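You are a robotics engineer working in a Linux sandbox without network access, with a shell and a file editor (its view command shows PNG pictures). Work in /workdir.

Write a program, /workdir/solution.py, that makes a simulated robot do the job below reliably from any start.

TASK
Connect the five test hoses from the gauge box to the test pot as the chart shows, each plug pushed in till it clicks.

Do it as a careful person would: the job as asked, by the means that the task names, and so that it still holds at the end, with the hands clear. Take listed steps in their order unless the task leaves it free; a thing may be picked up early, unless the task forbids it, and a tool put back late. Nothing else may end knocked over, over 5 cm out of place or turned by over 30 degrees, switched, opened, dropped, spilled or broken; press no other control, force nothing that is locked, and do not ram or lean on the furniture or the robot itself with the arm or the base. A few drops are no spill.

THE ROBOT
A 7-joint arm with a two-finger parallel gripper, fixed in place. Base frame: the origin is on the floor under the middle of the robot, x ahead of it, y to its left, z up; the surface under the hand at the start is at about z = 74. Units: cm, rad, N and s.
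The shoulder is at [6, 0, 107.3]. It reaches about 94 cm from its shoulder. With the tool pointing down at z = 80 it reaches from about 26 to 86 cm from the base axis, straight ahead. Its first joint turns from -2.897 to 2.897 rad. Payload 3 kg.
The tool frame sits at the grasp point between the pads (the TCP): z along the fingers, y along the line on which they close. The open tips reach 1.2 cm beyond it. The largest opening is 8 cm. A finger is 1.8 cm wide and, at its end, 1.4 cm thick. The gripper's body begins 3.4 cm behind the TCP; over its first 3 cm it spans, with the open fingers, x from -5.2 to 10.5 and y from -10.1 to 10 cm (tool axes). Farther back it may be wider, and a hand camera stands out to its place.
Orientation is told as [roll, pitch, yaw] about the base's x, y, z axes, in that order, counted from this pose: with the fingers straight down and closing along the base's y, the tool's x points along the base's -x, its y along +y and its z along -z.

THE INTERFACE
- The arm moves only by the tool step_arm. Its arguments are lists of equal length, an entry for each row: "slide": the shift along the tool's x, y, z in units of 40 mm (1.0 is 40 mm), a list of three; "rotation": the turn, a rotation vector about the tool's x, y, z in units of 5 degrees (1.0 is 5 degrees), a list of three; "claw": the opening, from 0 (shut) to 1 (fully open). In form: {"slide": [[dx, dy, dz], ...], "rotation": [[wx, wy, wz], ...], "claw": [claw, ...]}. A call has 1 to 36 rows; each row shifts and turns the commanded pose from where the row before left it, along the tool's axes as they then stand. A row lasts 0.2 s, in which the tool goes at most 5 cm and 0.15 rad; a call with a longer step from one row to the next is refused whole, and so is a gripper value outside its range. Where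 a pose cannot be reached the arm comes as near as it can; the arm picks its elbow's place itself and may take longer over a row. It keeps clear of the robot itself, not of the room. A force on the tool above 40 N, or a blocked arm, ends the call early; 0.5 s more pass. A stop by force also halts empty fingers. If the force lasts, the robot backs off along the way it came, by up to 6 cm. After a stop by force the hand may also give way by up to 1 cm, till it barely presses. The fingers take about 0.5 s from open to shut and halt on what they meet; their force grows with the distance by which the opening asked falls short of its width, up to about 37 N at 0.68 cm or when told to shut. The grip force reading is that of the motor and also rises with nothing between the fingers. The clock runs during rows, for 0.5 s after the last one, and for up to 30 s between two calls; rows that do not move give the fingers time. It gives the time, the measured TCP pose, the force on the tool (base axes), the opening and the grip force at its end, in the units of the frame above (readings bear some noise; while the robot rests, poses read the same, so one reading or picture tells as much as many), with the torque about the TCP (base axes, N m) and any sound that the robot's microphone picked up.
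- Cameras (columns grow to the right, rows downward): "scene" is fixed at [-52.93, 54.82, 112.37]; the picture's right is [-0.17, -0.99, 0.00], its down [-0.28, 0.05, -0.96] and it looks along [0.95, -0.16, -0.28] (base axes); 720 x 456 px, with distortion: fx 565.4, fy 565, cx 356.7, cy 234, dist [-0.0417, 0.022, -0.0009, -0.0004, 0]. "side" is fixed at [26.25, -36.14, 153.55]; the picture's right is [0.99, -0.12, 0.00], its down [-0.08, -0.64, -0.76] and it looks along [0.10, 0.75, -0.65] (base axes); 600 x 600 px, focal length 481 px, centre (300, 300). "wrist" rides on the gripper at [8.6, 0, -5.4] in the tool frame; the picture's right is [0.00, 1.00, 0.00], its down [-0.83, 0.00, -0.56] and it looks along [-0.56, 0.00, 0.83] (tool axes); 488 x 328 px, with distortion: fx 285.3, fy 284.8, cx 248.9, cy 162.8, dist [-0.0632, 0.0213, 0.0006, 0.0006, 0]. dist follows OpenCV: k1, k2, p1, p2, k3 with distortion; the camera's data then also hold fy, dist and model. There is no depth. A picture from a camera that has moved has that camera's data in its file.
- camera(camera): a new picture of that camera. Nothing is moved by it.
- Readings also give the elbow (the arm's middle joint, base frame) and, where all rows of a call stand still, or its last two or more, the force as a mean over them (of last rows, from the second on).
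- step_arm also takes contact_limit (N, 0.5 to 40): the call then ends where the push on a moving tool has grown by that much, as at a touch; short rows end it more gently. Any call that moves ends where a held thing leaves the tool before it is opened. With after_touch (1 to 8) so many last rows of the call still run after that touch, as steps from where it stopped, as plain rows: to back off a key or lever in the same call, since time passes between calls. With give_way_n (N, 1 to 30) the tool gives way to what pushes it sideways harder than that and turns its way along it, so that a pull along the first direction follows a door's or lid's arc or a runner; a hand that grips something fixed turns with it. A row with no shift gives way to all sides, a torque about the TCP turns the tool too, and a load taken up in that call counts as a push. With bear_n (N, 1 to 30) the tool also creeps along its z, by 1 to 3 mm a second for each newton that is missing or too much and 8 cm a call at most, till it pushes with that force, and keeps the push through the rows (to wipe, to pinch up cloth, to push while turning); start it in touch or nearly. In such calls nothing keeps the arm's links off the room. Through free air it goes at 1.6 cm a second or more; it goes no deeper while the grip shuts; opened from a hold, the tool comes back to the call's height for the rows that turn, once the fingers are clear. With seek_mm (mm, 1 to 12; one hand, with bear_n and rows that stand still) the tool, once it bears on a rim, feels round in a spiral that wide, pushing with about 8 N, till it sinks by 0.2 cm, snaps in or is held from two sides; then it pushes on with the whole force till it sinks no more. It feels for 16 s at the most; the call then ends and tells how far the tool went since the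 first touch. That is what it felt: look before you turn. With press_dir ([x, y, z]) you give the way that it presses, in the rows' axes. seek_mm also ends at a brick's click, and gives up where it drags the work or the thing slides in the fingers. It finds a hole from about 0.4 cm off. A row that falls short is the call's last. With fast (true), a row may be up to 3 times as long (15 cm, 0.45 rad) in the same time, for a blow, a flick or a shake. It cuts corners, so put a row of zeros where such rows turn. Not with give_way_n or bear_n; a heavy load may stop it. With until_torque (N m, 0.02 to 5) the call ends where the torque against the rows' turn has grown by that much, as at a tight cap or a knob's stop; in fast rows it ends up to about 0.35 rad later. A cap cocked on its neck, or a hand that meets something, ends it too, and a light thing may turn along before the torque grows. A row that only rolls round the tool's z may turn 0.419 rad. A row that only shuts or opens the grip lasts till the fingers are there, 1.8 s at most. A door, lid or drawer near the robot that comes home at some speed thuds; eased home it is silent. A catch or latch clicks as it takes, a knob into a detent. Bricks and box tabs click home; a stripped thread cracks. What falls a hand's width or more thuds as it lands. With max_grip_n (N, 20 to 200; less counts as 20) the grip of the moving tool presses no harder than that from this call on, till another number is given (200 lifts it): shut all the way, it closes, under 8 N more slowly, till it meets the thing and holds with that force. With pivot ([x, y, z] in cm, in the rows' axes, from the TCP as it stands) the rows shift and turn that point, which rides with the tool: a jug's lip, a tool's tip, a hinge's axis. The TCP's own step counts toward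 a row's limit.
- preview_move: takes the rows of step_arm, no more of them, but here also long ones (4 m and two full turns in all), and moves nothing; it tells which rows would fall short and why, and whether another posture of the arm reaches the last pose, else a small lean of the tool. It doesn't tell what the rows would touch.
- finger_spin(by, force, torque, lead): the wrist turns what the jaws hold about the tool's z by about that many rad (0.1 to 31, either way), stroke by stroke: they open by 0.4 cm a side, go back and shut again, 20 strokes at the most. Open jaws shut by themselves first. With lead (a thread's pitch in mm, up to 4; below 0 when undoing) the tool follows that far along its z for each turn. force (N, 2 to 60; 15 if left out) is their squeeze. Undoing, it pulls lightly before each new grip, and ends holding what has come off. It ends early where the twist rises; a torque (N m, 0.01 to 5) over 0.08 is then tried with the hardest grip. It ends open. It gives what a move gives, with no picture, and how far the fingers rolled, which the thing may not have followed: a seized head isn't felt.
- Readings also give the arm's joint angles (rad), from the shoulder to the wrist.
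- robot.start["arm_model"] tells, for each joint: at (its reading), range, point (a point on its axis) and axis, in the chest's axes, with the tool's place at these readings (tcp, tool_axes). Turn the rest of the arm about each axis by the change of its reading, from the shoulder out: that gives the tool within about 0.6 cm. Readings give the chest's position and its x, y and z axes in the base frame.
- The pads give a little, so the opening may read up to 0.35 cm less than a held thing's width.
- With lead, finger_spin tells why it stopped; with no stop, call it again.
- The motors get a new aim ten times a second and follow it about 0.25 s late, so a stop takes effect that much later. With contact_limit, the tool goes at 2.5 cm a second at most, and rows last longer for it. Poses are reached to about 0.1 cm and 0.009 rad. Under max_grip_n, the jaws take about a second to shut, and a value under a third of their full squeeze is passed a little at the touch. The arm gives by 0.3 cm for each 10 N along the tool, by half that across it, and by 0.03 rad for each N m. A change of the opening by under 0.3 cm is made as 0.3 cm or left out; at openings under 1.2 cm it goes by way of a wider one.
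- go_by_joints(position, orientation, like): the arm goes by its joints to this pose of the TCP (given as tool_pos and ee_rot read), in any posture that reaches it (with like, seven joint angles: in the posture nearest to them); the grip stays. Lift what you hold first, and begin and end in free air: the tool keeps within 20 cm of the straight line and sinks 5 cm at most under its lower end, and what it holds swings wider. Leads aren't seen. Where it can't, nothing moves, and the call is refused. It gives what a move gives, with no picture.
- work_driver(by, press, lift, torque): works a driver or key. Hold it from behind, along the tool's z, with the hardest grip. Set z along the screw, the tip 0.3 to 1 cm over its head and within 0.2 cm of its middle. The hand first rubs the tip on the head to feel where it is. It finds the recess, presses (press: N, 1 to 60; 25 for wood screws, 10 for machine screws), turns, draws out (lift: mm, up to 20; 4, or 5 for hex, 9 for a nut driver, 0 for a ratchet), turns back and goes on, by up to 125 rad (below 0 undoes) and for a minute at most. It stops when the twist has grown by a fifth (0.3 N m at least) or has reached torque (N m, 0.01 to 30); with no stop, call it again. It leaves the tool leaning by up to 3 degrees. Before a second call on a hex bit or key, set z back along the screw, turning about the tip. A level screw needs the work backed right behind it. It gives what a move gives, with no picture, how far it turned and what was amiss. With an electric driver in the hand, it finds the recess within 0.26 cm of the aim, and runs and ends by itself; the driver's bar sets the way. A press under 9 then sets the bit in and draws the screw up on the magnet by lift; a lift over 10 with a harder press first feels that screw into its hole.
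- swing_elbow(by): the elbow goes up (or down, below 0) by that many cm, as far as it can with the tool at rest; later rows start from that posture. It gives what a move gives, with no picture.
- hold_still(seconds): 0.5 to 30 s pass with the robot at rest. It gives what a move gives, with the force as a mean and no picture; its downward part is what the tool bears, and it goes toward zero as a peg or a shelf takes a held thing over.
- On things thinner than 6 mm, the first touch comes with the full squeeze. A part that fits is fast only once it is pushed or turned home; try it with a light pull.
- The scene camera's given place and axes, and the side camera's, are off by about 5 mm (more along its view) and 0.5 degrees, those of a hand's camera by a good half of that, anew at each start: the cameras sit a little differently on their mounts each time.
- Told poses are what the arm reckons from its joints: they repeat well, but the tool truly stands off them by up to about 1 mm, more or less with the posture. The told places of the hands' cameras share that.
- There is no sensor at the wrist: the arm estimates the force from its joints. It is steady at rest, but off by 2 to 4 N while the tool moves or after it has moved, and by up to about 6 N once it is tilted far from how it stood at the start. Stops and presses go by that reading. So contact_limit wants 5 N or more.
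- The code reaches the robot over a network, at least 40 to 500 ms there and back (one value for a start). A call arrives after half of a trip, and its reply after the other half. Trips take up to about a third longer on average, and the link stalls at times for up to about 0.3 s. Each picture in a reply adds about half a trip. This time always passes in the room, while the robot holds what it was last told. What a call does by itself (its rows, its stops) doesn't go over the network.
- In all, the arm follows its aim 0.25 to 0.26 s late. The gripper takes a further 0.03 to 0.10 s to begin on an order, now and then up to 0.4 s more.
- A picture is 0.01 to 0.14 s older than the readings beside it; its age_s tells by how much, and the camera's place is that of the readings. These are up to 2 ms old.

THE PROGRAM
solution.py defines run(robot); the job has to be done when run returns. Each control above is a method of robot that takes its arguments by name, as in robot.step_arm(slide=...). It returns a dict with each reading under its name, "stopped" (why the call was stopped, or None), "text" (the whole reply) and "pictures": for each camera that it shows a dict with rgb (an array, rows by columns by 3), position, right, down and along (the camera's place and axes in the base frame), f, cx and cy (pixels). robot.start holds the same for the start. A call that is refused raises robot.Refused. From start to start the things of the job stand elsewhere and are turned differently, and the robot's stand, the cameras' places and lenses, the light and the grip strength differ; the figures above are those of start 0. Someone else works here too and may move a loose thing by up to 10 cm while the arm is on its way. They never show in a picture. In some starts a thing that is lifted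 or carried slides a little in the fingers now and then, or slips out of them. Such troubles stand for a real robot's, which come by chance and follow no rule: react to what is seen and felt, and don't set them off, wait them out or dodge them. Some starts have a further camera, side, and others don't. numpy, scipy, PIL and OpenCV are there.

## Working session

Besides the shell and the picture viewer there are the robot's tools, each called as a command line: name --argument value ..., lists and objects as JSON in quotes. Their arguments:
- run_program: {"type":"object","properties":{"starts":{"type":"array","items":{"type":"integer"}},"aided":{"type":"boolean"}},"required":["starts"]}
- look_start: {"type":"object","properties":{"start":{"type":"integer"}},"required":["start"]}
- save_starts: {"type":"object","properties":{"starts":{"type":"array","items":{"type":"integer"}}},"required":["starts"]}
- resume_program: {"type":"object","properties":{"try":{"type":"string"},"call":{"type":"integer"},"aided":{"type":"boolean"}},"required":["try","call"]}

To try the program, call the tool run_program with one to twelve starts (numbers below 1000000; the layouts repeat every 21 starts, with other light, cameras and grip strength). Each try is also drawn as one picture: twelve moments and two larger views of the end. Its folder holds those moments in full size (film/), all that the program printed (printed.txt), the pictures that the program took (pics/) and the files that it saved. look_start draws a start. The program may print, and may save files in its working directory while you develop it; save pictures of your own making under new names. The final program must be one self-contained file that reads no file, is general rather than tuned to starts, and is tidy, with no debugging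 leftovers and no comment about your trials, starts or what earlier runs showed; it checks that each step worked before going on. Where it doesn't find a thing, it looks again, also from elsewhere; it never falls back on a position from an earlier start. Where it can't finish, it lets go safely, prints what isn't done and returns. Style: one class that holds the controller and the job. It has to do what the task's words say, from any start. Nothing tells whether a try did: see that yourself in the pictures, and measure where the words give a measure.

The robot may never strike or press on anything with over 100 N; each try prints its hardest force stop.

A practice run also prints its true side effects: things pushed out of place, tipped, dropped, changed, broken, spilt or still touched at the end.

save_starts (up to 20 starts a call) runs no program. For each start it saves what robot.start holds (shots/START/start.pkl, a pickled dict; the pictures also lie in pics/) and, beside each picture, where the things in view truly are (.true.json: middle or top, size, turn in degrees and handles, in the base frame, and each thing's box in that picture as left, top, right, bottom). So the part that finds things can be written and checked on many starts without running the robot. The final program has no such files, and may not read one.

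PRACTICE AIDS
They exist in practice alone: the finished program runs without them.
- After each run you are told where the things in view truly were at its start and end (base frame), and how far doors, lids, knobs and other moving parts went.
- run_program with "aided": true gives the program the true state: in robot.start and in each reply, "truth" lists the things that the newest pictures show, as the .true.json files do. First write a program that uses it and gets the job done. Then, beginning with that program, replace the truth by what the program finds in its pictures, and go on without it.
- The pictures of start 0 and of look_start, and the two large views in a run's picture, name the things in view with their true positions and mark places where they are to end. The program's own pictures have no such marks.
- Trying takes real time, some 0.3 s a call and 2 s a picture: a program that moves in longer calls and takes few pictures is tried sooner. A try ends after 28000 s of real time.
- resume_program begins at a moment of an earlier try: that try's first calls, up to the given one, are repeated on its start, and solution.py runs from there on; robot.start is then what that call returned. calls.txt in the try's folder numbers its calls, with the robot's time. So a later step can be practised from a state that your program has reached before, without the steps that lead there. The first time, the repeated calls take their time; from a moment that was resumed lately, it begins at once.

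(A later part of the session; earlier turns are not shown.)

```bash
cd /workdir && ls && wc -l vis.py job.py dev.py main.py solution.py && cat build.sh && cat res.py
```

```text
__pycache__
base.py
build.sh
cam.py
cl.py
collect.py
dev.py
dr.py
held.py
job.py
job_011.py
job_012.py
job_013.py
job_016.py
job_017.py
job_018.py
job_019.py
job_020.py
job_021.py
lay.py
lg.sh
lg2.sh
lr.sh
m1.py
m2.py
m3.py
main.py
mont.py
off.py
pf.py
pics
pm.py
pu.py
pv.py
res.py
runs
shots
sm.py
solution.py
st.py
start0
sv.py
sv2.py
t1.py
t10.py
t11.py
t12.py
t13.py
t14.py
t15.py
t16.py
t17.py
t18.py
t19.py
t2.py
t20.py
t21.py
t22.py
t23.py
t24.py
t25.py
t3.py
t4.py
t5.py
t6.py
t7.py
t8.py
t9.py
tmp
top.py
tr.py
vis.py
vis_011.py
vis_012.py
vis_013.py
vis_016.py
vis_017.py
vis_018.py
vis_019.py
vis_020.py
vis_021.py
   466 vis.py
   823 job.py
   113 dev.py
  1289 main.py
  1402 solution.py
  4093 total
cat vis.py job.py dev.py > solution.py && python -m py_compile solution.py && python -m pyflakes vis.py 2>/dev/null; cat vis.py job.py > main.py
# python res.py run:round:more[:snagged] ...  -> embeds states in solution.py, prints the call numbers
import sys,re,pickle,base64,zlib,numpy as np
blobs=[]
for a in sys.argv[1:]:
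    run,k,more,*sn=a.split(':'); k=int(k); S=pickle.load(open(f'runs/{run}/state.pkl','rb'))
    head='WORK'.join(open(f'runs/{run}/log.txt').read().split('WORK')[:k+1])
    seated={(m[1],m[2]) for m in re.finditer(r'  PUSH (\w+) (gauge box|test pot) (.*)',head) if '*' in m[3]}
    m=list(re.finditer(r'#(\d+) t\S+ n\d+ (?:\{.*?\})? (\[.*?\])',head))[-1]
    T=dict(pos=eval(m[2]),boxes={n:{a:(np.round(b,3).astype(float).round(3).tolist() if a=='signs' else b.tolist() if isinstance(b,np.ndarray) else float(b)) for a,b in vars(v).items()} for n,v in S['boxes'].items()},mount=S['mount'].tolist(),chart=S['chart'],seated=seated,snagged=set(sn),more=float(more))
    blobs.append(base64.b64encode(zlib.compress(pickle.dumps(T))).decode()); print(run,'call',m[1],T['pos'],len(seated))
s=open('solution.py').read().replace('RESUME=[]','RESUME='+repr(blobs)); open('solution.py','w').write(s)
```

```bash
cd /workdir && sed -n 1,520p job.py
```

```text
def tool_axes(yaw, tilt, roll=0.0):
    """The tool's axes when it faces along yaw with the fingers leaning forward by tilt and to the left by roll."""
    return Rotation.from_euler("ZYX", [yaw, -tilt, roll]).as_matrix() @ DOWN


def make_pose(position, yaw, tilt, roll=0.0):
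    """A pose, with yaw unwound to where the wrist joint can follow it."""
    bearing = np.arctan2(position[1] - SHOULDER[1], position[0] - SHOULDER[0])
    return np.r_[position, bearing + wrap(yaw - bearing), tilt, roll]


def shifted(pose, shift):
    return pose + np.r_[shift, 0, 0, 0]


def raised(pose, height):
    return shifted(pose, max(height - pose[2], 0) * UP)


def in_reach(pose):
    fingers = tool_axes(*pose[3:])[:, 2]
    wrist = pose[:3] - 20.7 * fingers - SHOULDER
    along = wrist @ fingers
    turn = pose[3] - np.arctan2(pose[1] - SHOULDER[1], pose[0] - SHOULDER[0])
    stretch = np.hypot(np.linalg.norm(wrist - along * fingers) - 8.8 * np.cos(turn), along)
    return stretch < 69.5 and np.hypot(*wrist[:2]) > 22 and abs(turn) < 2.5


def grid_points(xs, ys, zs):
    return np.array(list(itertools.product(xs, ys, zs)), float)


def finger_points(opening, side):
    """The corners of one finger in the tool frame."""
    return np.r_[grid_points([-0.9, 0.9], side * (opening / 2 + np.array([0, 1.4])), [1.2]),
                 grid_points([-1.2, 1.2], side * (opening / 2 + np.array([0, 2.8])), [-3.4])]


def hand_points(opening):
    """Points on the underside of the fingers, the hand, its camera and the wrist, in the tool frame."""
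    across = np.linspace(-10.4, 10.4, 21)
    turn = np.linspace(0, 2 * np.pi, 24)
    return np.r_[finger_points(opening, 1), finger_points(opening, -1), grid_points([-0.9, 0.9], [0], [1.2]),
                 grid_points(np.linspace(-2.3, 2.3, 5), across, [-3.4]), grid_points([-3.3, 3.3], across, [-5.4, -8]),
                 grid_points([-5.2], np.linspace(-4, 4, 7), [-5.2, -8]), grid_points([7.5, 9.5, 11.5], [-1.6, 0, 1.6], [-4.8]),
                 np.c_[9 * np.cos(turn), 9 * np.sin(turn), np.full(24, -11.5)]]


def box_frame(box):
    """The foot of the middle of a box's face, and its inward, leftward and upward axes as rows."""
    return np.r_[box.middle[:2], TABLE], np.array([heading(box.heading), leftward(box.heading), UP])


class Trouble(Exception):
    """A step that did not work."""


def cheapest(grips):
    if not grips:
        raise Trouble("neither the plug nor its hose can be gripped")
    return min(grips, key=lambda grip: grip.cost)


class HoseJob:
    """Finds the boxes, reads the chart and plugs in one hose end after the other."""

    def __init__(self, robot):
        self.robot = robot
        self.mount = np.zeros(6)
        self.boxes = {}
        self.chart = {}
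        self.seated = set()
        self.loose = []
        self.setbacks = collections.Counter()
        self.misses = []
        self.snagged = set()
        self.searched = 0
        self.strictness = 1.0
        self.rest = None
        self.clicked = False
        self.opening = 8.0
        self.read(robot.start, resync=True)

    # Arm

    def read(self, reply, resync):
        self.reply = reply
        self.position = np.array(reply["tool_pos"], float)
        self.force = np.array(reply["ft_force"], float)
        self.clicked |= any(sound in str(reply.get("heard", "")) for sound in ("snap", "click"))
        if resync:
            roll, pitch, yaw = reply["ee_rot"]
            self.pose, self.axes = make_pose(self.position, yaw, -pitch, roll), tool_axes(yaw, -pitch, roll)

    def line(self, waypoints, pace):
        """Poses from the commanded one through the waypoints, at most pace cm apart."""
        poses = [self.pose]
        for goal in waypoints:
            change = goal - poses[-1]
            count = int(np.ceil(max(np.linalg.norm(change[:3]) / pace, np.linalg.norm(change[3:]) / 0.14, 1e-6)))
            poses.extend(np.linspace(poses[-1], goal, count + 1)[1:])
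        return poses[1:]

    def move(self, *waypoints, pace=4.5, rest=0, **options):
        """Moves through the waypoints. Returns whether it got to the last one."""
        poses = self.line(waypoints, pace)
        poses += [poses[-1] if poses else self.pose] * rest
        for first in range(0, len(poses), 36):
            slides, turns = [], []
            for pose in poses[first:first + 36]:
                axes = tool_axes(*pose[3:])
                slides.append(((pose[:3] - self.pose[:3]) @ self.axes / 4).tolist())
                turns.append((Rotation.from_matrix(self.axes.T @ axes).as_rotvec() / np.radians(5)).tolist())
                self.pose, self.axes = pose, axes
            reply = self.robot.step_arm(slide=slides, rotation=turns, claw=[self.opening / 8] * len(slides), **options)
            short = bool(reply["stopped"]) or np.linalg.norm(reply["tool_pos"] - self.pose[:3]) > 1.2
            self.read(reply, resync=short or "bear_n" in options)
            if short:
                return False
        return True

    def set_fingers(self, opening):
        self.opening = opening
        self.move(rest=1)

    def solids(self):
        """The boxes and the seated plugs, each as a box's frame and two opposite corners in it."""
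        for name, box in self.boxes.items():
            yield box, BLOCKS[name]
            yield box, TOWERS[name]
        for colour, name in self.seated:
            left = (2 - self.chart[colour][name]) * PITCH
            yield self.boxes[name], ((-4.9, left - 0.85, PORT_HEIGHT - 0.85), (0, left + 0.85, PORT_HEIGHT + 0.85))

    def clearance(self, poses, opening, held=()):
        """The least distance of the hand, and of points held in it, from what stands on the table."""
        shape = np.array([*hand_points(opening), *held])
        points = np.concatenate([pose[:3] + shape @ tool_axes(*pose[3:]).T for pose in poses])
        least = np.inf
        for box, (low, high) in [*self.solids(), *((box, BACKGROUND) for box in self.boxes.values())]:
            origin, axes = box_frame(box)
            local = (points - origin) @ axes.T
            outside = np.maximum(np.maximum(np.r_[low[:2], -TABLE] - local, local - high), 0)
            least = min(least, np.linalg.norm(outside, axis=1).min())
        return least

    def route(self, waypoints, held=(), lowest=CARRY_HEIGHT):
        """The way up, and on over the waypoints, at the lowest height that is clear."""
        for height in lowest + np.arange(0, 25, 2.0):
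            way = [raised(pose, height) for pose in (self.pose, *waypoints)]
            poses = [pose for a, b in zip(way, way[1:]) for pose in np.linspace(a, b, 25)]
            if self.clearance(poses, self.opening, held) > 0.8:
                return way
        raise Trouble("there is no clear way")

    def travel(self, goal):
        """Takes the empty hand to a pose in free air."""
        for limit in (0.9, 0.0):
            self.untwist(limit)
            if self.move(*self.route([goal]), goal, rest=1):
                return self.read(self.reply, resync=True)
            if "force" in str(self.reply["stopped"]):
                break
        raise Trouble("the arm was held up on its way")

    def untwist(self, limit):
        """Swings the elbow back into the arm's plane, high over the table, once it has wandered so far aside."""
        if abs(self.reply["joint angles"][2]) < limit:
            return
        bearing = np.arctan2(self.pose[1] - SHOULDER[1], self.pose[0] - SHOULDER[0])
        high = np.r_[SHOULDER[:2] + 48 * heading(bearing)[:2], TABLE + 30, self.pose[3], 0, 0]
        if not self.move(raised(self.pose, TABLE + 18), high) and "force" in str(self.reply["stopped"]):
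            raise Trouble("the arm was held up on its way")
        try:
            reply = self.robot.go_by_joints(position=high[:3].tolist(), orientation=[0, 0, float(wrap(high[3]))],
                                            like=[bearing, -0.1, 0, 2.3, 0, 0.95, bearing - high[3]])
            self.read(reply, resync=True)
        except self.robot.Refused:
            self.read(self.robot.swing_elbow(by=20), resync=True)

    # Looking

    def picture(self):
        return remount(make_view(self.robot.camera(camera="wrist")["pictures"]["wrist"]), self.mount)

    def look(self, target, height, slant, yaw, aside=0.0):
        """A picture of the target from so high over it, slanting forward, or more so if that pose can't be had."""
        for extra in np.arange(0, 0.7, 0.05):
            angle = min(slant + extra, 1.35)
            tilt = angle + 0.1 - CAMERA_TILT
            camera = target + height * (UP - np.tan(angle) * heading(yaw)) + aside
            pose = make_pose(camera - tool_axes(yaw, tilt) @ CAMERA_PLACE, yaw, tilt)
            if in_reach(pose) and pose[2] > CARRY_HEIGHT - 3 and self.clearance([pose], self.opening) > 1:
                self.travel(pose)
                return self.picture()
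        raise Trouble("a place can't be looked at")

    def paint(self, view, pose, solids):
        """Adds colour maps to a view taken at a pose, less the fingers and the given solids."""
        view.maps = colour_maps(view)
        for side in (1, -1):
            corners = finger_points(self.opening, side)
            hide(view, pose[:3] + (corners + 0.3 * np.sign(corners - corners.mean(0))) @ tool_axes(*pose[3:]).T)
        for box, (low, high) in solids:
            origin, axes = box_frame(box)
            hide(view, origin + grid_points(*np.transpose([low, high]) + [-0.15, 0.15]) @ axes)
        return view

    def look_at_table(self, target, height, slant, yaw, aside=0.0):
        return self.paint(self.look(target, height, slant, yaw, aside), self.pose, self.solids())

    def look_closely(self, target, angle):
        """Two close pictures of something that lies along angle, from either side of it."""
        across = 4.5 * leftward(angle) * np.sign((self.position - target) @ leftward(angle))
        return [self.look_at_table(target, 18, 0.2, self.bench.heading, aside) for aside in (across, -across)]

    @property
    def bench(self):
        """The middle and heading of the two boxes' faces taken together."""
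        gauge, pot = self.boxes["gauge box"], self.boxes["test pot"]
        return Record(middle=(gauge.middle + pot.middle) / 2, heading=gauge.heading + wrap(pot.heading - gauge.heading) / 2)

    def spot(self, forward, left, height=0.0):
        origin, axes = box_frame(self.bench)
        return origin + np.array([forward, left, height]) @ axes

    def on_bench(self, point):
        """How far a point is forward of the boxes' faces and to the left of the gap between them."""
        origin, axes = box_frame(self.bench)
        return axes[:2] @ (point - origin)

    # Boxes and chart

    def rough_boxes(self):
        """Yields guesses of the port rows: from the first pictures, then from a sweep of the hand's camera."""
        for picture in sorted(self.robot.start["pictures"].items(), reverse=True):
            yield from find_port_rows(make_view(picture[1])).items()
        for bearing in (0.6, 0.0, 1.2, -0.6, -1.2):
            yield from find_port_rows(self.look(68 * heading(bearing) + TABLE * UP, 36, 0.75, bearing)).items()

    def look_at_box(self, name, middle, angle):
        """The box, found in a frontal picture of where it is thought to be, or None."""
        for height in (20, 28):
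            box = find_port_rows(self.look(middle, height, 0.85, angle)).get(name)
            if box:
                return box
        return None

    def find_boxes(self):
        for name, guess in self.rough_boxes():
            other, side = ("test pot", -1) if name == "gauge box" else ("gauge box", 1)
            first = self.look_at_box(name, guess.middle, guess.heading)
            for left in (28 * side, -28 * side) if first else ():
                second = self.look_at_box(other, first.middle + left * leftward(first.heading), first.heading)
                if second:
                    self.boxes = {other: second, name: first}
                    return
        raise Trouble("the gauge box and the test pot weren't found")

    def measure_boxes(self):
        """Measures the ports and the camera's mounting error from close by. Returns the ports' labels."""
        views = {name: [self.look(box.middle, BOX_VIEW + 2 * abs(turn), 0.85, box.heading + turn) for turn in (0.5, 0, -0.5)]
                 for name, box in self.boxes.items()}
        for search in (1.4, 0.5):
            sightings = [(view, name, measure_rings(view, box, search)) for name, box in self.boxes.items() for view in views[name]]
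            if min(len(rings) for _, _, rings in sightings) < 2:
                raise Trouble("the ports don't show clearly")
            self.mount, errors = adjust_boxes(self.boxes, sightings)
        if errors.std() > 1:
            raise Trouble("the pictures of the ports don't agree")
        for name, box in self.boxes.items():
            box.signs = top_strip(views[name][1], box)
        return {name: port_labels(views[name][1], box) for name, box in self.boxes.items()}

    def check_box(self, name):
        """Whether a box still stands where it did and holds its plugs. Takes note of any change."""
        box, farther, unchanged = self.boxes[name], 0, True
        for _ in range(5):
            view = self.look(box.middle, BOX_VIEW + farther, 0.85, box.heading)
            found = follow_box(view, box)
            if found.score < 0.55:
                farther += 8
            elif np.abs(port_points(found) - port_points(box)).max() > 0.2 + 0.01 * farther:
                box.middle, box.heading, farther, unchanged = found.middle, found.heading, 0, False
            else:
                free = [port for port, _ in measure_rings(view, box, 0.4)]
                lost = {(colour, name) for colour, ports in self.chart.items() if ports[name] in free} & self.seated
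                self.seated -= lost
                return unchanged and not lost
        raise Trouble(f"the {name} wasn't found again")

    def study_chart(self, labels):
        for left, height, slant in ((8, 12, 1.25), (8, 18, 1.15), (-4, 14, 1.25), (20, 14, 1.25), (0, 12, 1.35)):
            view = self.paint(self.look(self.spot(14, left, 22), height, slant, self.bench.heading), self.pose, ())
            self.chart = read_chart(view, self.bench.heading, labels)
            if self.chart:
                return
        raise Trouble("the chart couldn't be read")

    def prepare(self):
        for attempt in range(3):
            try:
                self.boxes = {}
                self.find_boxes()
                return self.study_chart(self.measure_boxes())
            except Trouble:
                if attempt == 2:
                    raise

    # Choosing

    def open_ends(self, colour):
        return [name for name in self.chart[colour] if (colour, name) not in self.seated]

    def port(self, colour, name):
        return port_points(self.boxes[name])[self.chart[colour][name]]

    def survey(self):
        """Finds the loose plugs of all hoses. Returns the pictures that it took."""
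        self.untwist(0.5)
        side = 1 if self.on_bench(self.position)[1] > 0 else -1
        wide = [(-5, 30 * side, 36), (-13, 0, 36), (-5, -30 * side, 36)]
        close = [(6, -36 * side, 24), (-12, -14 * side, 24), (-12, 14 * side, 24), (6, 36 * side, 24), (-22, 36 * side, 30), (-22, -36 * side, 30)]
        views, seen = [], []
        for forward, left, height in wide + close:
            views.append(self.look_at_table(self.spot(forward, left), height, 0.2, self.bench.heading))
            seen += [plug for colour in self.chart if self.open_ends(colour) for plug in find_plugs(views[-1], colour, self.strictness)]
            plugs = []
            for plug in sorted(seen, key=lambda plug: -plug.score):
                twins = [other for other in plugs if other.colour == plug.colour]
                if (EDGE < self.on_bench(plug.centre)[0] < 20 and len(twins) < len(self.open_ends(plug.colour))
                        and all(np.linalg.norm(plug.centre - twin.centre) > 1.6 for twin in twins)):
                    plugs.append(plug)
            missing = 2 * len(self.chart) - len(self.seated) - len(plugs)
            if len(views) >= len(wide) and plugs and (not missing or self.searched >= missing):
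                break
        self.loose, self.searched = plugs, missing
        return views

    def port_places(self, colour):
        """How far to the left a hose's two ports are, by box."""
        return {name: self.on_bench(self.port(colour, name))[1] for name in self.chart[colour]}

    def span(self, colour):
        return np.ptp(list(self.port_places(colour).values()))

    def burial(self, colour, name, closes, plug):
        """How badly a hose that goes to a box hems in or covers a loose plug; closes tells if the hose is then complete."""
        ends, (forward, left) = self.port_places(colour), self.on_bench(plug.centre)
        apart, between = abs(left - ends[name]), min(ends.values()) - 3 < left < max(ends.values()) + 3
        hemmed_in = smooth_step(forward + 3 * abs(np.sin(plug.heading - self.bench.heading)), -8.5, -4.5) * (apart < 12 and forward < 3)
        covered = smooth_step(-apart, -5.0, -2.5) * smooth_step(forward, -19, -11) * (forward < 0)
        under_arc = smooth_step(forward + 0.6 * self.span(colour), -4, 1) * (closes and between)
        return 2.5 * hemmed_in + 8 * covered + 8 * under_arc

    def detour(self, plug):
        """The burial beyond which a plug is rather laid aside first."""
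        return 3.5 + 10 * self.setbacks[plug.colour]

    def drawback(self, plug, name, other, closes):
        """What speaks against taking a plug to a box while another lies loose."""
        start, goal = self.on_bench(plug.centre)[1], self.port_places(plug.colour)[name]
        if other is plug:
            return 0.03 * abs(start - goal)
        left, span = self.on_bench(other.centre)[1], self.span(plug.colour)
        burial, crossed = self.burial(plug.colour, name, closes, other), (left - start) * (left - goal) < 0
        if other.colour == plug.colour:
            dragged, cramped = max(abs(left - goal) - span - 4, 0), max(14 - abs(left - goal), 0)
            return burial + 0.2 * dragged + (1.0 if crossed else 0.15) * cramped + 4 * crossed
        twins = [self.on_bench(twin.centre)[1] for twin in self.loose if twin.colour == plug.colour and twin is not plug]
        far_ends = [sum(self.port_places(plug.colour).values()) - goal] if closes else twins
        swept = crossed and any((left - start) * (left - end) < 0 for end in far_ends)
        jostled = not closes and any(abs(gap) < 14 and abs(gap) - 1 < (left - goal) * np.sign(gap) < 21 for gap in np.array(twins) - goal)
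        wider = span > self.span(other.colour) + 3
        return min(burial, self.detour(other)) + (2 + closes) * crossed + 5 * swept + 1.5 * jostled + 0.3 * wider

    def choose(self, views):
        """The plug to take next and the box that it goes to: the first move of the best order of all that are left."""
        plugs = self.loose

        @functools.cache
        def drawback(k, name, other, closes):
            return self.drawback(plugs[k], name, plugs[other], closes)

        @functools.cache
        def orders(loose, ends):
            costs = {}
            for k, (colour, name) in itertools.product(sorted(loose), sorted(ends)):
                if colour == plugs[k].colour:
                    closes = sum(end[0] == colour for end in ends) == 1
                    later = min(orders(loose - {k}, ends - {(colour, name)}).values(), default=0)
                    costs[k, name] = 0.95 * later + sum(drawback(k, name, other, closes) for other in loose)
            return costs

        def effort(k, name):
            grips = self.plug_grips(plugs[k], name, views)
            return (min(grips[0].cost, 4) if grips else 4) / 2 + self.setbacks[plugs[k].colour] ** 2 / 2

        costs = orders(frozenset(range(len(plugs))), frozenset((colour, name) for colour in self.chart for name in self.open_ends(colour)))
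        k, name = min(costs, key=lambda move: costs[move] + effort(*move))
        return plugs[k], name

    # Gripping

    def seat_pose(self, grip, name, depth):
        """The pose at which the held plug's tip is so deep in its port."""
        angle = self.boxes[name].heading
        return make_pose(self.port(grip.colour, name) + (depth - grip.lead) * heading(angle) + grip.drop * UP, angle, grip.lean)

    def plug_grips(self, plug, name, views):
        """The grips with which the hand can both take the plug and push it home, the best first."""
        grips = []
        above = np.cross(plug.axis, leftward(plug.heading))
        for offset, lean in itertools.product((-0.8, -0.4, -1.2, -1.5, 0.0), (0.12, 0.2, 0.04, 0.28)):
            grip = Record(colour=plug.colour, width=PLUG_WIDTH, lead=PLUG_NOSE - offset, drop=0.66 + 0.4 * lean, lean=lean)
            home = self.seat_pose(grip, name, SEAT_DEPTH)
            tilt = lean + np.arcsin(plug.axis[2])
            if not (-0.3 < tilt < 0.32 and in_reach(home) and self.clearance([home], GRIP_OPENING) > 0.25):
                continue
            for skew in (0, 0.2, -0.2, 0.4, -0.4, 0.6, -0.6):
                grip.pose = make_pose(plug.centre + offset * plug.axis + grip.drop * above, plug.heading + skew, tilt)
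                grip.opening = GRIP_OPENING + 2.6 * abs(skew)
                if self.has_room(grip.pose, grip.opening):
                    grip.clutter = self.clutter(views, grip)
                    grip.cost = abs(offset + 0.8) + 6 * abs(lean - 0.1) + 2 * abs(skew) + 20 * grip.clutter
                    grips.append(grip)
                    break
        return sorted(grips, key=lambda grip: grip.cost)

    def has_room(self, pose, opening=GRIP_OPENING):
        return in_reach(pose) and self.clearance([pose], opening) > 0.4

    def crowding(self, views, pose, xs, ys, colours, lowest=0.0):
        """How surely hoses of these colours show over a grid of points at the finger tips, from so high over them."""
        views = sorted(views, key=lambda view: np.abs(project(view, pose[:3]) / view.matrix[:2, 2] - 1).max())[:2]
        column = (pose[:3] + grid_points(xs, ys, [1.0]) @ tool_axes(*pose[3:]).T)[:, None] + np.outer(np.arange(lowest, 4, 0.4), UP)
        shown = [np.min([sample(view.maps[colour], project(view, column), outside=1.0) for view in views], axis=0) for colour in colours]
        return smooth_step(np.max(shown, axis=(0, 2)), 0.5, 0.9).reshape(len(xs), len(ys))

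    def clutter(self, views, grip):
        """How much of other hoses and plugs lies under the fingers or between them; a grip that failed there counts too."""
        inner, outer = grip.opening / 2 - 0.15, grip.opening / 2 + 1.4
        across = np.linspace(inner, outer, 5)
        under = self.crowding(views, grip.pose, np.linspace(-1, 1, 6), np.r_[-across, across], self.chart)
        others = set(self.chart) - {grip.colour}
        between = self.crowding(views, grip.pose, np.linspace(-0.6, 0.6, 4), np.linspace(-inner, inner, 13), others, grip.width - 0.3)
        noses = np.reshape([plug.centre + 2.5 * plug.axis - grip.pose[:3] for plug in self.loose], (-1, 3)) @ tool_axes(*grip.pose[3:])
        nose_caught = np.any((np.abs(noses[:, :2]) < (1.5, outer + 0.4)).all(1))
        misses = sum(np.linalg.norm(miss[:2] - grip.pose[:2]) < (1.5 if grip.width == PLUG_WIDTH else 2.5) for miss in self.misses)
        return under.mean() + 0.25 * between.max(1).mean() + 0.2 * nose_caught + 0.15 * misses

    def take(self, grip):
        """Comes down on a plug or hose and shuts the fingers; checks that they hold it."""
        self.opening = grip.opening
        self.travel(shifted(grip.pose, 4.5 * UP))
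        self.move(grip.pose, pace=0.5, contact_limit=10) or self.move(grip.pose, pace=0.15, contact_limit=10)
        self.rest = grip.pose
        if self.position[2] < grip.pose[2] + 0.42:
            self.set_fingers(0.0)
        if not self.holds(grip):
            self.misses.append(grip.pose)
            raise Trouble("the fingers didn't get hold of it")

    def holds(self, grip):
        return abs(self.reply["opening"] - grip.width) <= 0.22

    def check_hold(self, grip):
        if not self.holds(grip):
            raise Trouble("the plug slipped out of the fingers")

    def let_go(self):
        """Opens the fingers and lifts the hand clear. Should a hose hang on a finger, it gives slack and slips out sideways."""
        if self.opening == 0:
            self.set_fingers(GRIP_OPENING - 0.2)
        high = max(TABLE + 27, self.pose[2] + 3)
        for left in (0, 4, -8, 12, -16, 8, 0):
            if self.move(raised(self.pose, high), pace=0.75, contact_limit=8):
                return
            aside = left * leftward(self.pose[3])
            for drop in (8, 6, 4, 2, 0):
                low = shifted(self.pose, -drop * UP)
                if low[2] > TABLE + 2 and self.clearance(np.linspace(low, shifted(low, aside), 9), 8.0) > 0.3:
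                    self.move(low, pace=0.5, contact_limit=12)
                    self.set_fingers(8.0)
                    self.move(shifted(self.pose, aside), pace=0.5, contact_limit=10)
                    break

    def shed(self):
        """Lets go of something loose. The fingers open wide just over it, since its hose may wedge it between them."""
        if self.opening == 0:
            self.set_fingers(GRIP_OPENING - 0.2)
            self.move(raised(self.pose, TABLE + 4.3), pace=0.75, contact_limit=8)
            self.set_fingers(next((wide for wide in (8.0, 6.0, 4.0) if self.clearance([self.pose], wide) > 0.3), self.opening))
        self.let_go()

    def creep(self, goal):
        """Moves toward a pose as far as there is room and nothing resists."""
        self.move(*itertools.takewhile(self.has_room, self.line([goal], 0.5)), contact_limit=8)

    def put_down(self):
        """Lays what is held at its resting place, or slides it toward there if it is held back, and lets go."""
        if self.opening == 0 and self.reply["opening"] > 0.15:
            if np.linalg.norm(self.pose[:2] - self.rest[:2]) > 1:
                self.move(*self.way_to(self.rest), pace=1.0, contact_limit=11)
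            self.creep(np.r_[self.pose[:2], self.rest[2] + 0.3, self.pose[3:]])
            if np.linalg.norm(self.pose[:2] - self.rest[:2]) > 6:
                self.creep(np.r_[self.rest[:2], self.pose[2:]])
        self.shed()

    # Plugging

    def inspect(self, plug):
        """The pose of a plug from close by, and the pictures."""
        views = self.look_closely(plug.centre, plug.heading)
        starts = [other for view in views for other in find_plugs(view, plug.colour)] + [plug]
        fits = [fit_plug(views, plug.colour, other.centre + lift * UP, other.heading)
                for other in starts if np.linalg.norm(other.centre - plug.centre) < 3 for lift in (0, 1)]
        plug = max(fits, key=lambda fit: fit.score - 0.02 * fit.centre[2])
```

```bash
cd /workdir && sed -n 520,830p job.py
```

```text
        plug = max(fits, key=lambda fit: fit.score - 0.02 * fit.centre[2])
        if plug.centre[2] < TABLE + PLUG_RADIUS + 0.21:
            plug.centre[2], plug.axis = TABLE + PLUG_RADIUS, heading(plug.heading)
        return plug, views

    def connect(self, plug, name, views):
        """Takes a loose plug to the named box; into the open if none is named or if it can't be gripped well where it lies."""
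        grips = []
        if self.body_grips(plug, views) or name and self.plug_grips(plug, name, views):
            found, close = self.inspect(plug)
            if found.score >= 0.5:
                for grip in self.plug_grips(found, name, close) if name else ():
                    if grip.clutter < 0.05:
                        self.pick_up(grip, close)
                        return self.plug_in(grip, name, views)
                grips = self.body_grips(found, close)
            elif self.setbacks[plug.colour] < 1:
                raise Trouble("the plug is no longer where it was seen")
        self.setbacks[plug.colour] += 0.4
        grips += self.hose_grips(plug, views)
        if all(grip.cost > 25 for grip in grips):
            grips += self.hauling_grips(plug.colour, views)
        grip = cheapest(grips)
        if grip.width == PLUG_WIDTH:
            self.pick_up(grip, close)
            self.find_rest(grip, views)
            self.put_down()
            if np.linalg.norm(self.pose[:2] - grip.pose[:2]) < 2:
                self.misses.append(grip.pose)
        elif grip.start is None:
            self.pull_clear(plug, self.inspect_hose(grip), views)
        else:
            self.haul_in(grip)

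    def plug_in(self, grip, name, views):
        self.carry(grip, name)
        self.find_rest(grip, views)
        self.push_home(grip, name)
        self.seated.add((grip.colour, name))
        self.setbacks[grip.colour], self.strictness = 0, 1.0
        self.let_go()

    def pick_up(self, grip, views):
        """Grips a plug; if a hose lies across its nose, draws it out backward from under that."""
        self.take(grip)
        grip.drop += self.position[2] - grip.pose[2]
        out = shifted(make_pose(self.position, *grip.pose[3:]), 0.3 * UP - grip.lead * heading(grip.pose[3]))
        beside = self.crowding(views, grip.pose, np.linspace(-grip.lead, -1, 12), [-1.5, 1.5], self.chart)
        if beside.max(0).min() > 0.5 and self.has_room(out, PLUG_WIDTH):
            self.move(out, pace=0.5, contact_limit=8)

    def way_to(self, goal, wide=False):
        """The way for a held plug to over a pose: low if that is near, else over the other hoses or wide round them."""
        places = [self.on_bench(pose[:3]) for pose in (self.pose, goal)]
        low, high = sorted(left for _, left in places)
        nose = [np.array([-4.6, side, 2.0]) for side in (-0.75, 0.75)]

        def held_back(pose, distance):
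            return shifted(pose, -max(self.on_bench(pose[:3])[0] + distance, 0) * heading(self.bench.heading))

        if high - low < 12 and not wide:
            crosses = any(low - 2 < self.port_places(colour)[name] < high + 2 for colour, name in self.seated)
            return self.route([goal], nose, CARRY_HEIGHT - (0 if crosses else 2.5))
        swing = [held_back(pose, 18) for pose in np.linspace(self.pose, goal, 5)[1:-1]] if wide else []
        return self.route([held_back(self.pose, 9), *swing, held_back(goal, 9), goal], nose, CARRY_HEIGHT - 3 * wide)

    def carry(self, grip, name):
        """Brings the held plug to just before its port. A hose that snags takes the other way next time."""
        goal = self.seat_pose(grip, name, -1.6)
        arrived = self.move(*self.way_to(goal, grip.colour in self.snagged), goal, pace=1.0, rest=2, contact_limit=11)
        self.check_hold(grip)
        if not arrived and not self.move(*self.way_to(goal), goal, pace=0.4, rest=2, contact_limit=7):
            self.snagged ^= {grip.colour}
            raise Trouble("the plug was held up on its way")
        self.read(self.reply, resync=True)

    def push_home(self, grip, name):
        """Feels for the port, pushes until the plug clicks, rocking it if it sticks, and tries it with a light pull."""
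        inward = heading(self.boxes[name].heading)
        mouth = self.seat_pose(grip, name, 0)
        free, self.clicked = self.force, False

        def depth(point):
            return (point[:3] - mouth[:3]) @ inward

        def press():
            while not self.clicked and depth(self.pose) < SEAT_DEPTH + 1.0:
                lacking = 26 - (free - self.force) @ inward
                if lacking < 1 or not self.move(shifted(self.pose, np.clip(lacking / 60, 0.13, 0.35) * inward), rest=1):
                    break
            self.check_hold(grip)

        self.move(shifted(mouth, -0.8 * inward), shifted(mouth, 0.65 * inward), pace=0.2, rest=2, contact_limit=14)
        if depth(self.position) > 0.17:
            press()
        if depth(self.position) < 0.33 and not self.clicked:
            self.move(make_pose(self.position - 0.15 * inward, *mouth[3:]))
            self.move(rest=5, bear_n=14, seek_mm=6, press_dir=(inward @ self.axes).tolist())
            press()
        arm = (grip.drop * UP - grip.lead * inward) @ tool_axes(*mouth[3:])
        for yaw, tilt in ROCKING:
            if self.clicked or depth(self.position) > SEAT_DEPTH + 0.5:
                break
            tip = self.position + (depth(self.pose) - depth(self.position)) * inward - self.axes @ arm
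            angles = mouth[3:] + (yaw, tilt, 0)
            self.move(np.r_[tip + tool_axes(*angles) @ arm, angles], rest=1)
            press()
        home = depth(self.position)
        self.move(make_pose(self.position - 0.26 * inward, *self.pose[3:]), pace=0.15, rest=1)
        if not self.clicked or depth(self.position) < home - 0.2:
            self.move(shifted(self.pose, -2.8 * inward), pace=0.3, contact_limit=28)
            raise Trouble("the plug didn't click home")
        self.move(make_pose(self.position, *self.pose[3:]))

    # Drawing a plug into the open

    def grips_across(self, views, part, flips=(0, np.pi), rolls=(0,)):
        """The grips on a part of a hose: a point, its heading, its width and how far it is behind the plug's middle."""
        grips = []
        for flip, skew, tilt in itertools.product(flips, (0, 0.4, -0.4, 0.7, -0.7), (0.05, 0.25)):
            opening = GRIP_OPENING + (1 + part.width) * abs(skew)
            for roll in rolls:
                lowest = TABLE + 1.4 + 0.7 * tilt + (opening / 2 + 0.7) * abs(roll)
                pose = make_pose(np.r_[part.point[:2], max(part.point[2], lowest)], part.angle + flip + skew, tilt, roll)
                if self.has_room(pose, opening):
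                    grip = Record(**vars(part), pose=pose, opening=opening, flip=flip, lead=PLUG_NOSE + part.behind, drop=0.0)
                    grip.cost = abs(part.behind) + 2 * flip + 2 * abs(skew) + 8 * tilt + 60 * self.clutter(views, grip)
                    grips.append(grip)
                    break
        return grips

    def body_grips(self, plug, views):
        """The grips that serve to lay a plug down elsewhere."""
        parts = [Record(colour=plug.colour, width=PLUG_WIDTH, behind=behind, angle=plug.heading,
                        point=plug.centre - behind * plug.axis + 0.25 * UP) for behind in (1.2, 0.5, -0.2, -0.9)]
        return [grip for part in parts for grip in self.grips_across(views, part, flips=(0,), rolls=(0, 0.08, -0.08))]

    def grips_along(self, views, parts, flips=(0, np.pi)):
        return [grip for part in parts for grip in self.grips_across(views, part, flips) if self.clearance([grip.pose], grip.opening) > 1]

    def hose_grips(self, plug, views):
        """The grips along a plug's hose. A half hidden plug may have been seen the wrong way round."""
        trace = max((trace_hose(views, plug, plug.heading + flip) for flip in (0, np.pi)), key=lambda trace: min(len(trace), 6))
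        return self.grips_along(views, [Record(colour=plug.colour, width=HOSE_WIDTH, behind=behind, angle=angle, point=point, start=None)
                                        for behind, (point, angle) in enumerate(trace[1:], 5)])

    def hauling_grips(self, colour, views):
        """The grips along a hose that is followed from its seated plug's boot, or else from its foremost point."""
        origin, axes = box_frame(self.bench)
        floor = origin + np.dstack(np.broadcast_arrays(np.arange(EDGE + 1, -1, 0.25)[:, None], np.arange(-50, 50, 0.25), 0.5)) @ axes
        shown = hose_likeness(views[:3], colour, floor) > 0.5
        boots = [self.port(colour, name) - 5 * heading(box.heading) for name, box in self.boxes.items() if (colour, name) in self.seated]
        for start in boots or floor[8:][largest_blot(shown[8:])][-1:]:
            flood = list(flood_hose(shown, floor, start))
            last, _, end = max(flood, key=lambda part: part[2], default=(start, 0, 0))
            hangs = self.on_bench(last)[0] < EDGE + 3
            parts = [Record(colour=colour, width=HOSE_WIDTH, behind=end - far + 5 * hangs, angle=angle, point=point, start=start,
                            slack=far + 3 if boots else np.inf, hangs=hangs) for point, angle, far in flood if far >= 8 * len(boots)]
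            return self.grips_along(views, [part for part in parts if part.behind >= 5], (np.pi,) if hangs else (0, np.pi))
        return []

    def inspect_hose(self, rough):
        """The best grip on a hose near a roughly known one, from close by."""
        close, grips = self.look_closely(rough.point, rough.angle), []
        for shift in (0, 1.5, -1.5):
            point, angle, score = fit_hose(close, rough.colour, rough.point - shift * heading(rough.angle), rough.angle)
            part = Record(colour=rough.colour, width=HOSE_WIDTH, behind=rough.behind + shift, angle=angle, point=point)
            if score >= 0.4 and part.behind >= 5:
                grips += [grip for grip in self.grips_across(close, part, (rough.flip,)) if grip.cost < rough.cost + 12]
        if not grips:
            self.misses.append(rough.pose)
            raise Trouble("the hose doesn't lie free where it was seen")
        return cheapest(grips)

    def free_place(self, colour, point, views):
        """A place for a plug in the open, not far from a point, within easy reach of its hose and safe from the table's edge."""
        here = self.on_bench(point)
        anchors = [left for name, left in self.port_places(colour).items() if (colour, name) in self.seated]
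        twins = sorted((self.on_bench(plug.centre) for plug in self.loose if plug.colour == colour), key=lambda twin: np.linalg.norm(twin - here))[1:]
        others = {other: self.open_ends(other) for other in self.chart if other != colour}
        patch = grid_points(np.arange(-4, 4.1, 0.3), np.arange(-4, 4.1, 0.3), [0.5])

        def cost(place):
            laid = Record(centre=self.spot(*place), heading=self.bench.heading)
            busy = sum(hose_likeness(views, other, laid.centre + patch).mean() for other in others)
            burial = sum(self.burial(other, name, len(ends) == 1, laid) for other, ends in others.items() for name in ends)
            apart = [(place[1] - anchor) * np.sign(here[1] - anchor) for anchor in anchors]
            strain = sum(max(12 - gap, gap - self.span(colour), 0) for gap in apart)
            tangle = sum(max(6 - abs(place[1] - left), 0) + 2 * ((place[1] - left) * (here[1] - left) < 0) for _, left in twins)
            overhang = max(EDGE - place[0] + 0.8 * self.span(colour) - 10, 0)
            way = np.linalg.norm(place - here)
            return 40 * busy + 0.4 * (burial + strain) + 0.7 * (tangle + overhang) + 0.15 * way + max(6 - way, 0)

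        return min((np.array([forward, np.clip(here[1] + shift, -38, 38)]) for forward in (-12, -15, -18) for shift in range(-15, 16, 3)), key=cost)

    def find_rest(self, grip, views):
        """Picks a free place near the hand at which the held plug can be laid down, facing the boxes."""
        forward, left = self.free_place(grip.colour, self.position, views)
        pose = make_pose(self.spot(forward - 1, left, 1.5), self.bench.heading, 0.12)
        if self.has_room(pose):
            self.rest = pose

    def drag(self, grip, goal, turn):
        """Takes a hose and draws it low over the table toward a point, turning the hand as far as there is room."""
        self.take(grip)
        ways = [self.line([raised(self.pose, goal[2]), np.r_[goal, grip.pose[3] + share * turn, 0.05, 0]], 1.0) for share in (1, 0.5, 0)]
        way = max((list(itertools.takewhile(self.has_room, way)) for way in ways), key=len)
        if not way or not self.move(*way, np.r_[way[-1][:2], TABLE + 1.8, way[-1][3:]], contact_limit=10):
            self.misses.append(grip.pose)
        self.shed()

    def pull_clear(self, plug, grip, views):
        """Draws a plug into the open in front of the boxes, by its hose."""
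        forward, left = self.free_place(plug.colour, plug.centre, views)
        turn = np.clip(wrap(self.bench.heading + grip.flip - grip.pose[3]), -1.5, 1.5)
        self.drag(grip, self.spot(max(forward - 1 - grip.behind, -24), left, 3.0), turn)

    def haul_in(self, rough):
        """Draws a hose's loose end out from where it is hidden or can't be reached, without straining a seated end."""
        grip, self.searched = self.inspect_hose(rough), 0
        if rough.hangs:
            return self.hoist(grip, self.on_bench(rough.start)[1], min(rough.slack - 6, 19))
        onward = grip.point + 12 * heading(grip.angle)

        def cost(place):
            hauled = min(np.linalg.norm(place - onward) - 12, max(grip.behind + 3, 14))
            strain = max(np.linalg.norm(place - rough.start) - rough.slack, 0)
            return 3 * strain - hauled + 0.4 * np.linalg.norm(place - grip.point) + 0.25 * self.on_bench(place)[0]

        self.drag(grip, min((self.spot(forward, left, 3.0) for forward in range(-24, -9, 2) for left in range(-38, 39, 2)), key=cost), 0)

    def hoist(self, grip, left, radius):
        """Lifts a hose that hangs off the table in an arc over the boxes, till its plug is up, and lays it down to one side."""
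        def pose(forward, aside, height):
            poses = [make_pose(self.spot(forward, left + aside * np.sign(left), height), self.bench.heading, tilt) for tilt in np.arange(0.1, 0.9, 0.1)]
            return next(filter(in_reach, poses), poses[-1])

        self.take(grip)
        self.move(raised(self.pose, CARRY_HEIGHT), pose(0.6 * radius - 6, 0, PORT_HEIGHT + 0.8 * radius), pace=1.0, contact_limit=7)
        self.creep(pose(-8, 0.6 * radius, PORT_HEIGHT + 0.6 * radius))
        self.creep(pose(-10, 0.9 * radius, 2.5))
        self.shed()

    # The job

    def work(self):
        """Connects one hose end, or else moves a plug so that this can be done."""
        views = self.survey()
        if not self.loose:
            colour = min(filter(self.open_ends, self.chart), key=lambda colour: self.setbacks[colour])
            self.setbacks[colour] += 1
            self.strictness = max(self.strictness - 0.2, 0.5)
            return self.haul_in(cheapest(self.hauling_grips(colour, views)))
        plug, name = self.choose(views)
        closes = len(self.open_ends(plug.colour)) == 1
        in_the_way = [other for other in self.loose
                      if other.colour != plug.colour and self.burial(plug.colour, name, closes, other) > self.detour(other)]
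        if in_the_way:
            plug, name = in_the_way[0], None
        elif not self.check_box(name):
            return
        try:
            self.connect(plug, name, views)
        except Trouble as trouble:
            self.setbacks[plug.colour] += 1
            raise Trouble(f"{plug.colour} hose: {trouble}")

    def connect_all(self):
        """Works until all plugs are in and a look at both boxes bears that out."""
        doubtful = False
        for _ in range(ROUNDS):
            try:
                if doubtful or self.complete():
                    doubtful = False
                    for name in self.boxes:
                        self.check_box(name)
                    if self.complete():
                        return
                self.work()
            except (Trouble, self.robot.Refused) as trouble:
                print(f"Trying again: {trouble}.")
                self.read(self.reply, resync=True)
                self.put_down()
                doubtful = True

    def complete(self):
        return len(self.seated) == 2 * len(self.chart)

    def run(self):
        try:
            self.prepare()
            self.connect_all()
            self.travel(make_pose(self.spot(-16, 0, 30), self.bench.heading, -0.2))
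        except (Trouble, self.robot.Refused) as trouble:
            print(f"Stopped: {trouble}.")
        if not self.chart:
            print("Not done: no hose is connected.")
        for colour in self.chart or ():
            for name in self.open_ends(colour):
                print(f"Not done: the {colour} hose isn't connected to the {name}.")


def run(robot):
    HoseJob(robot).run()
```

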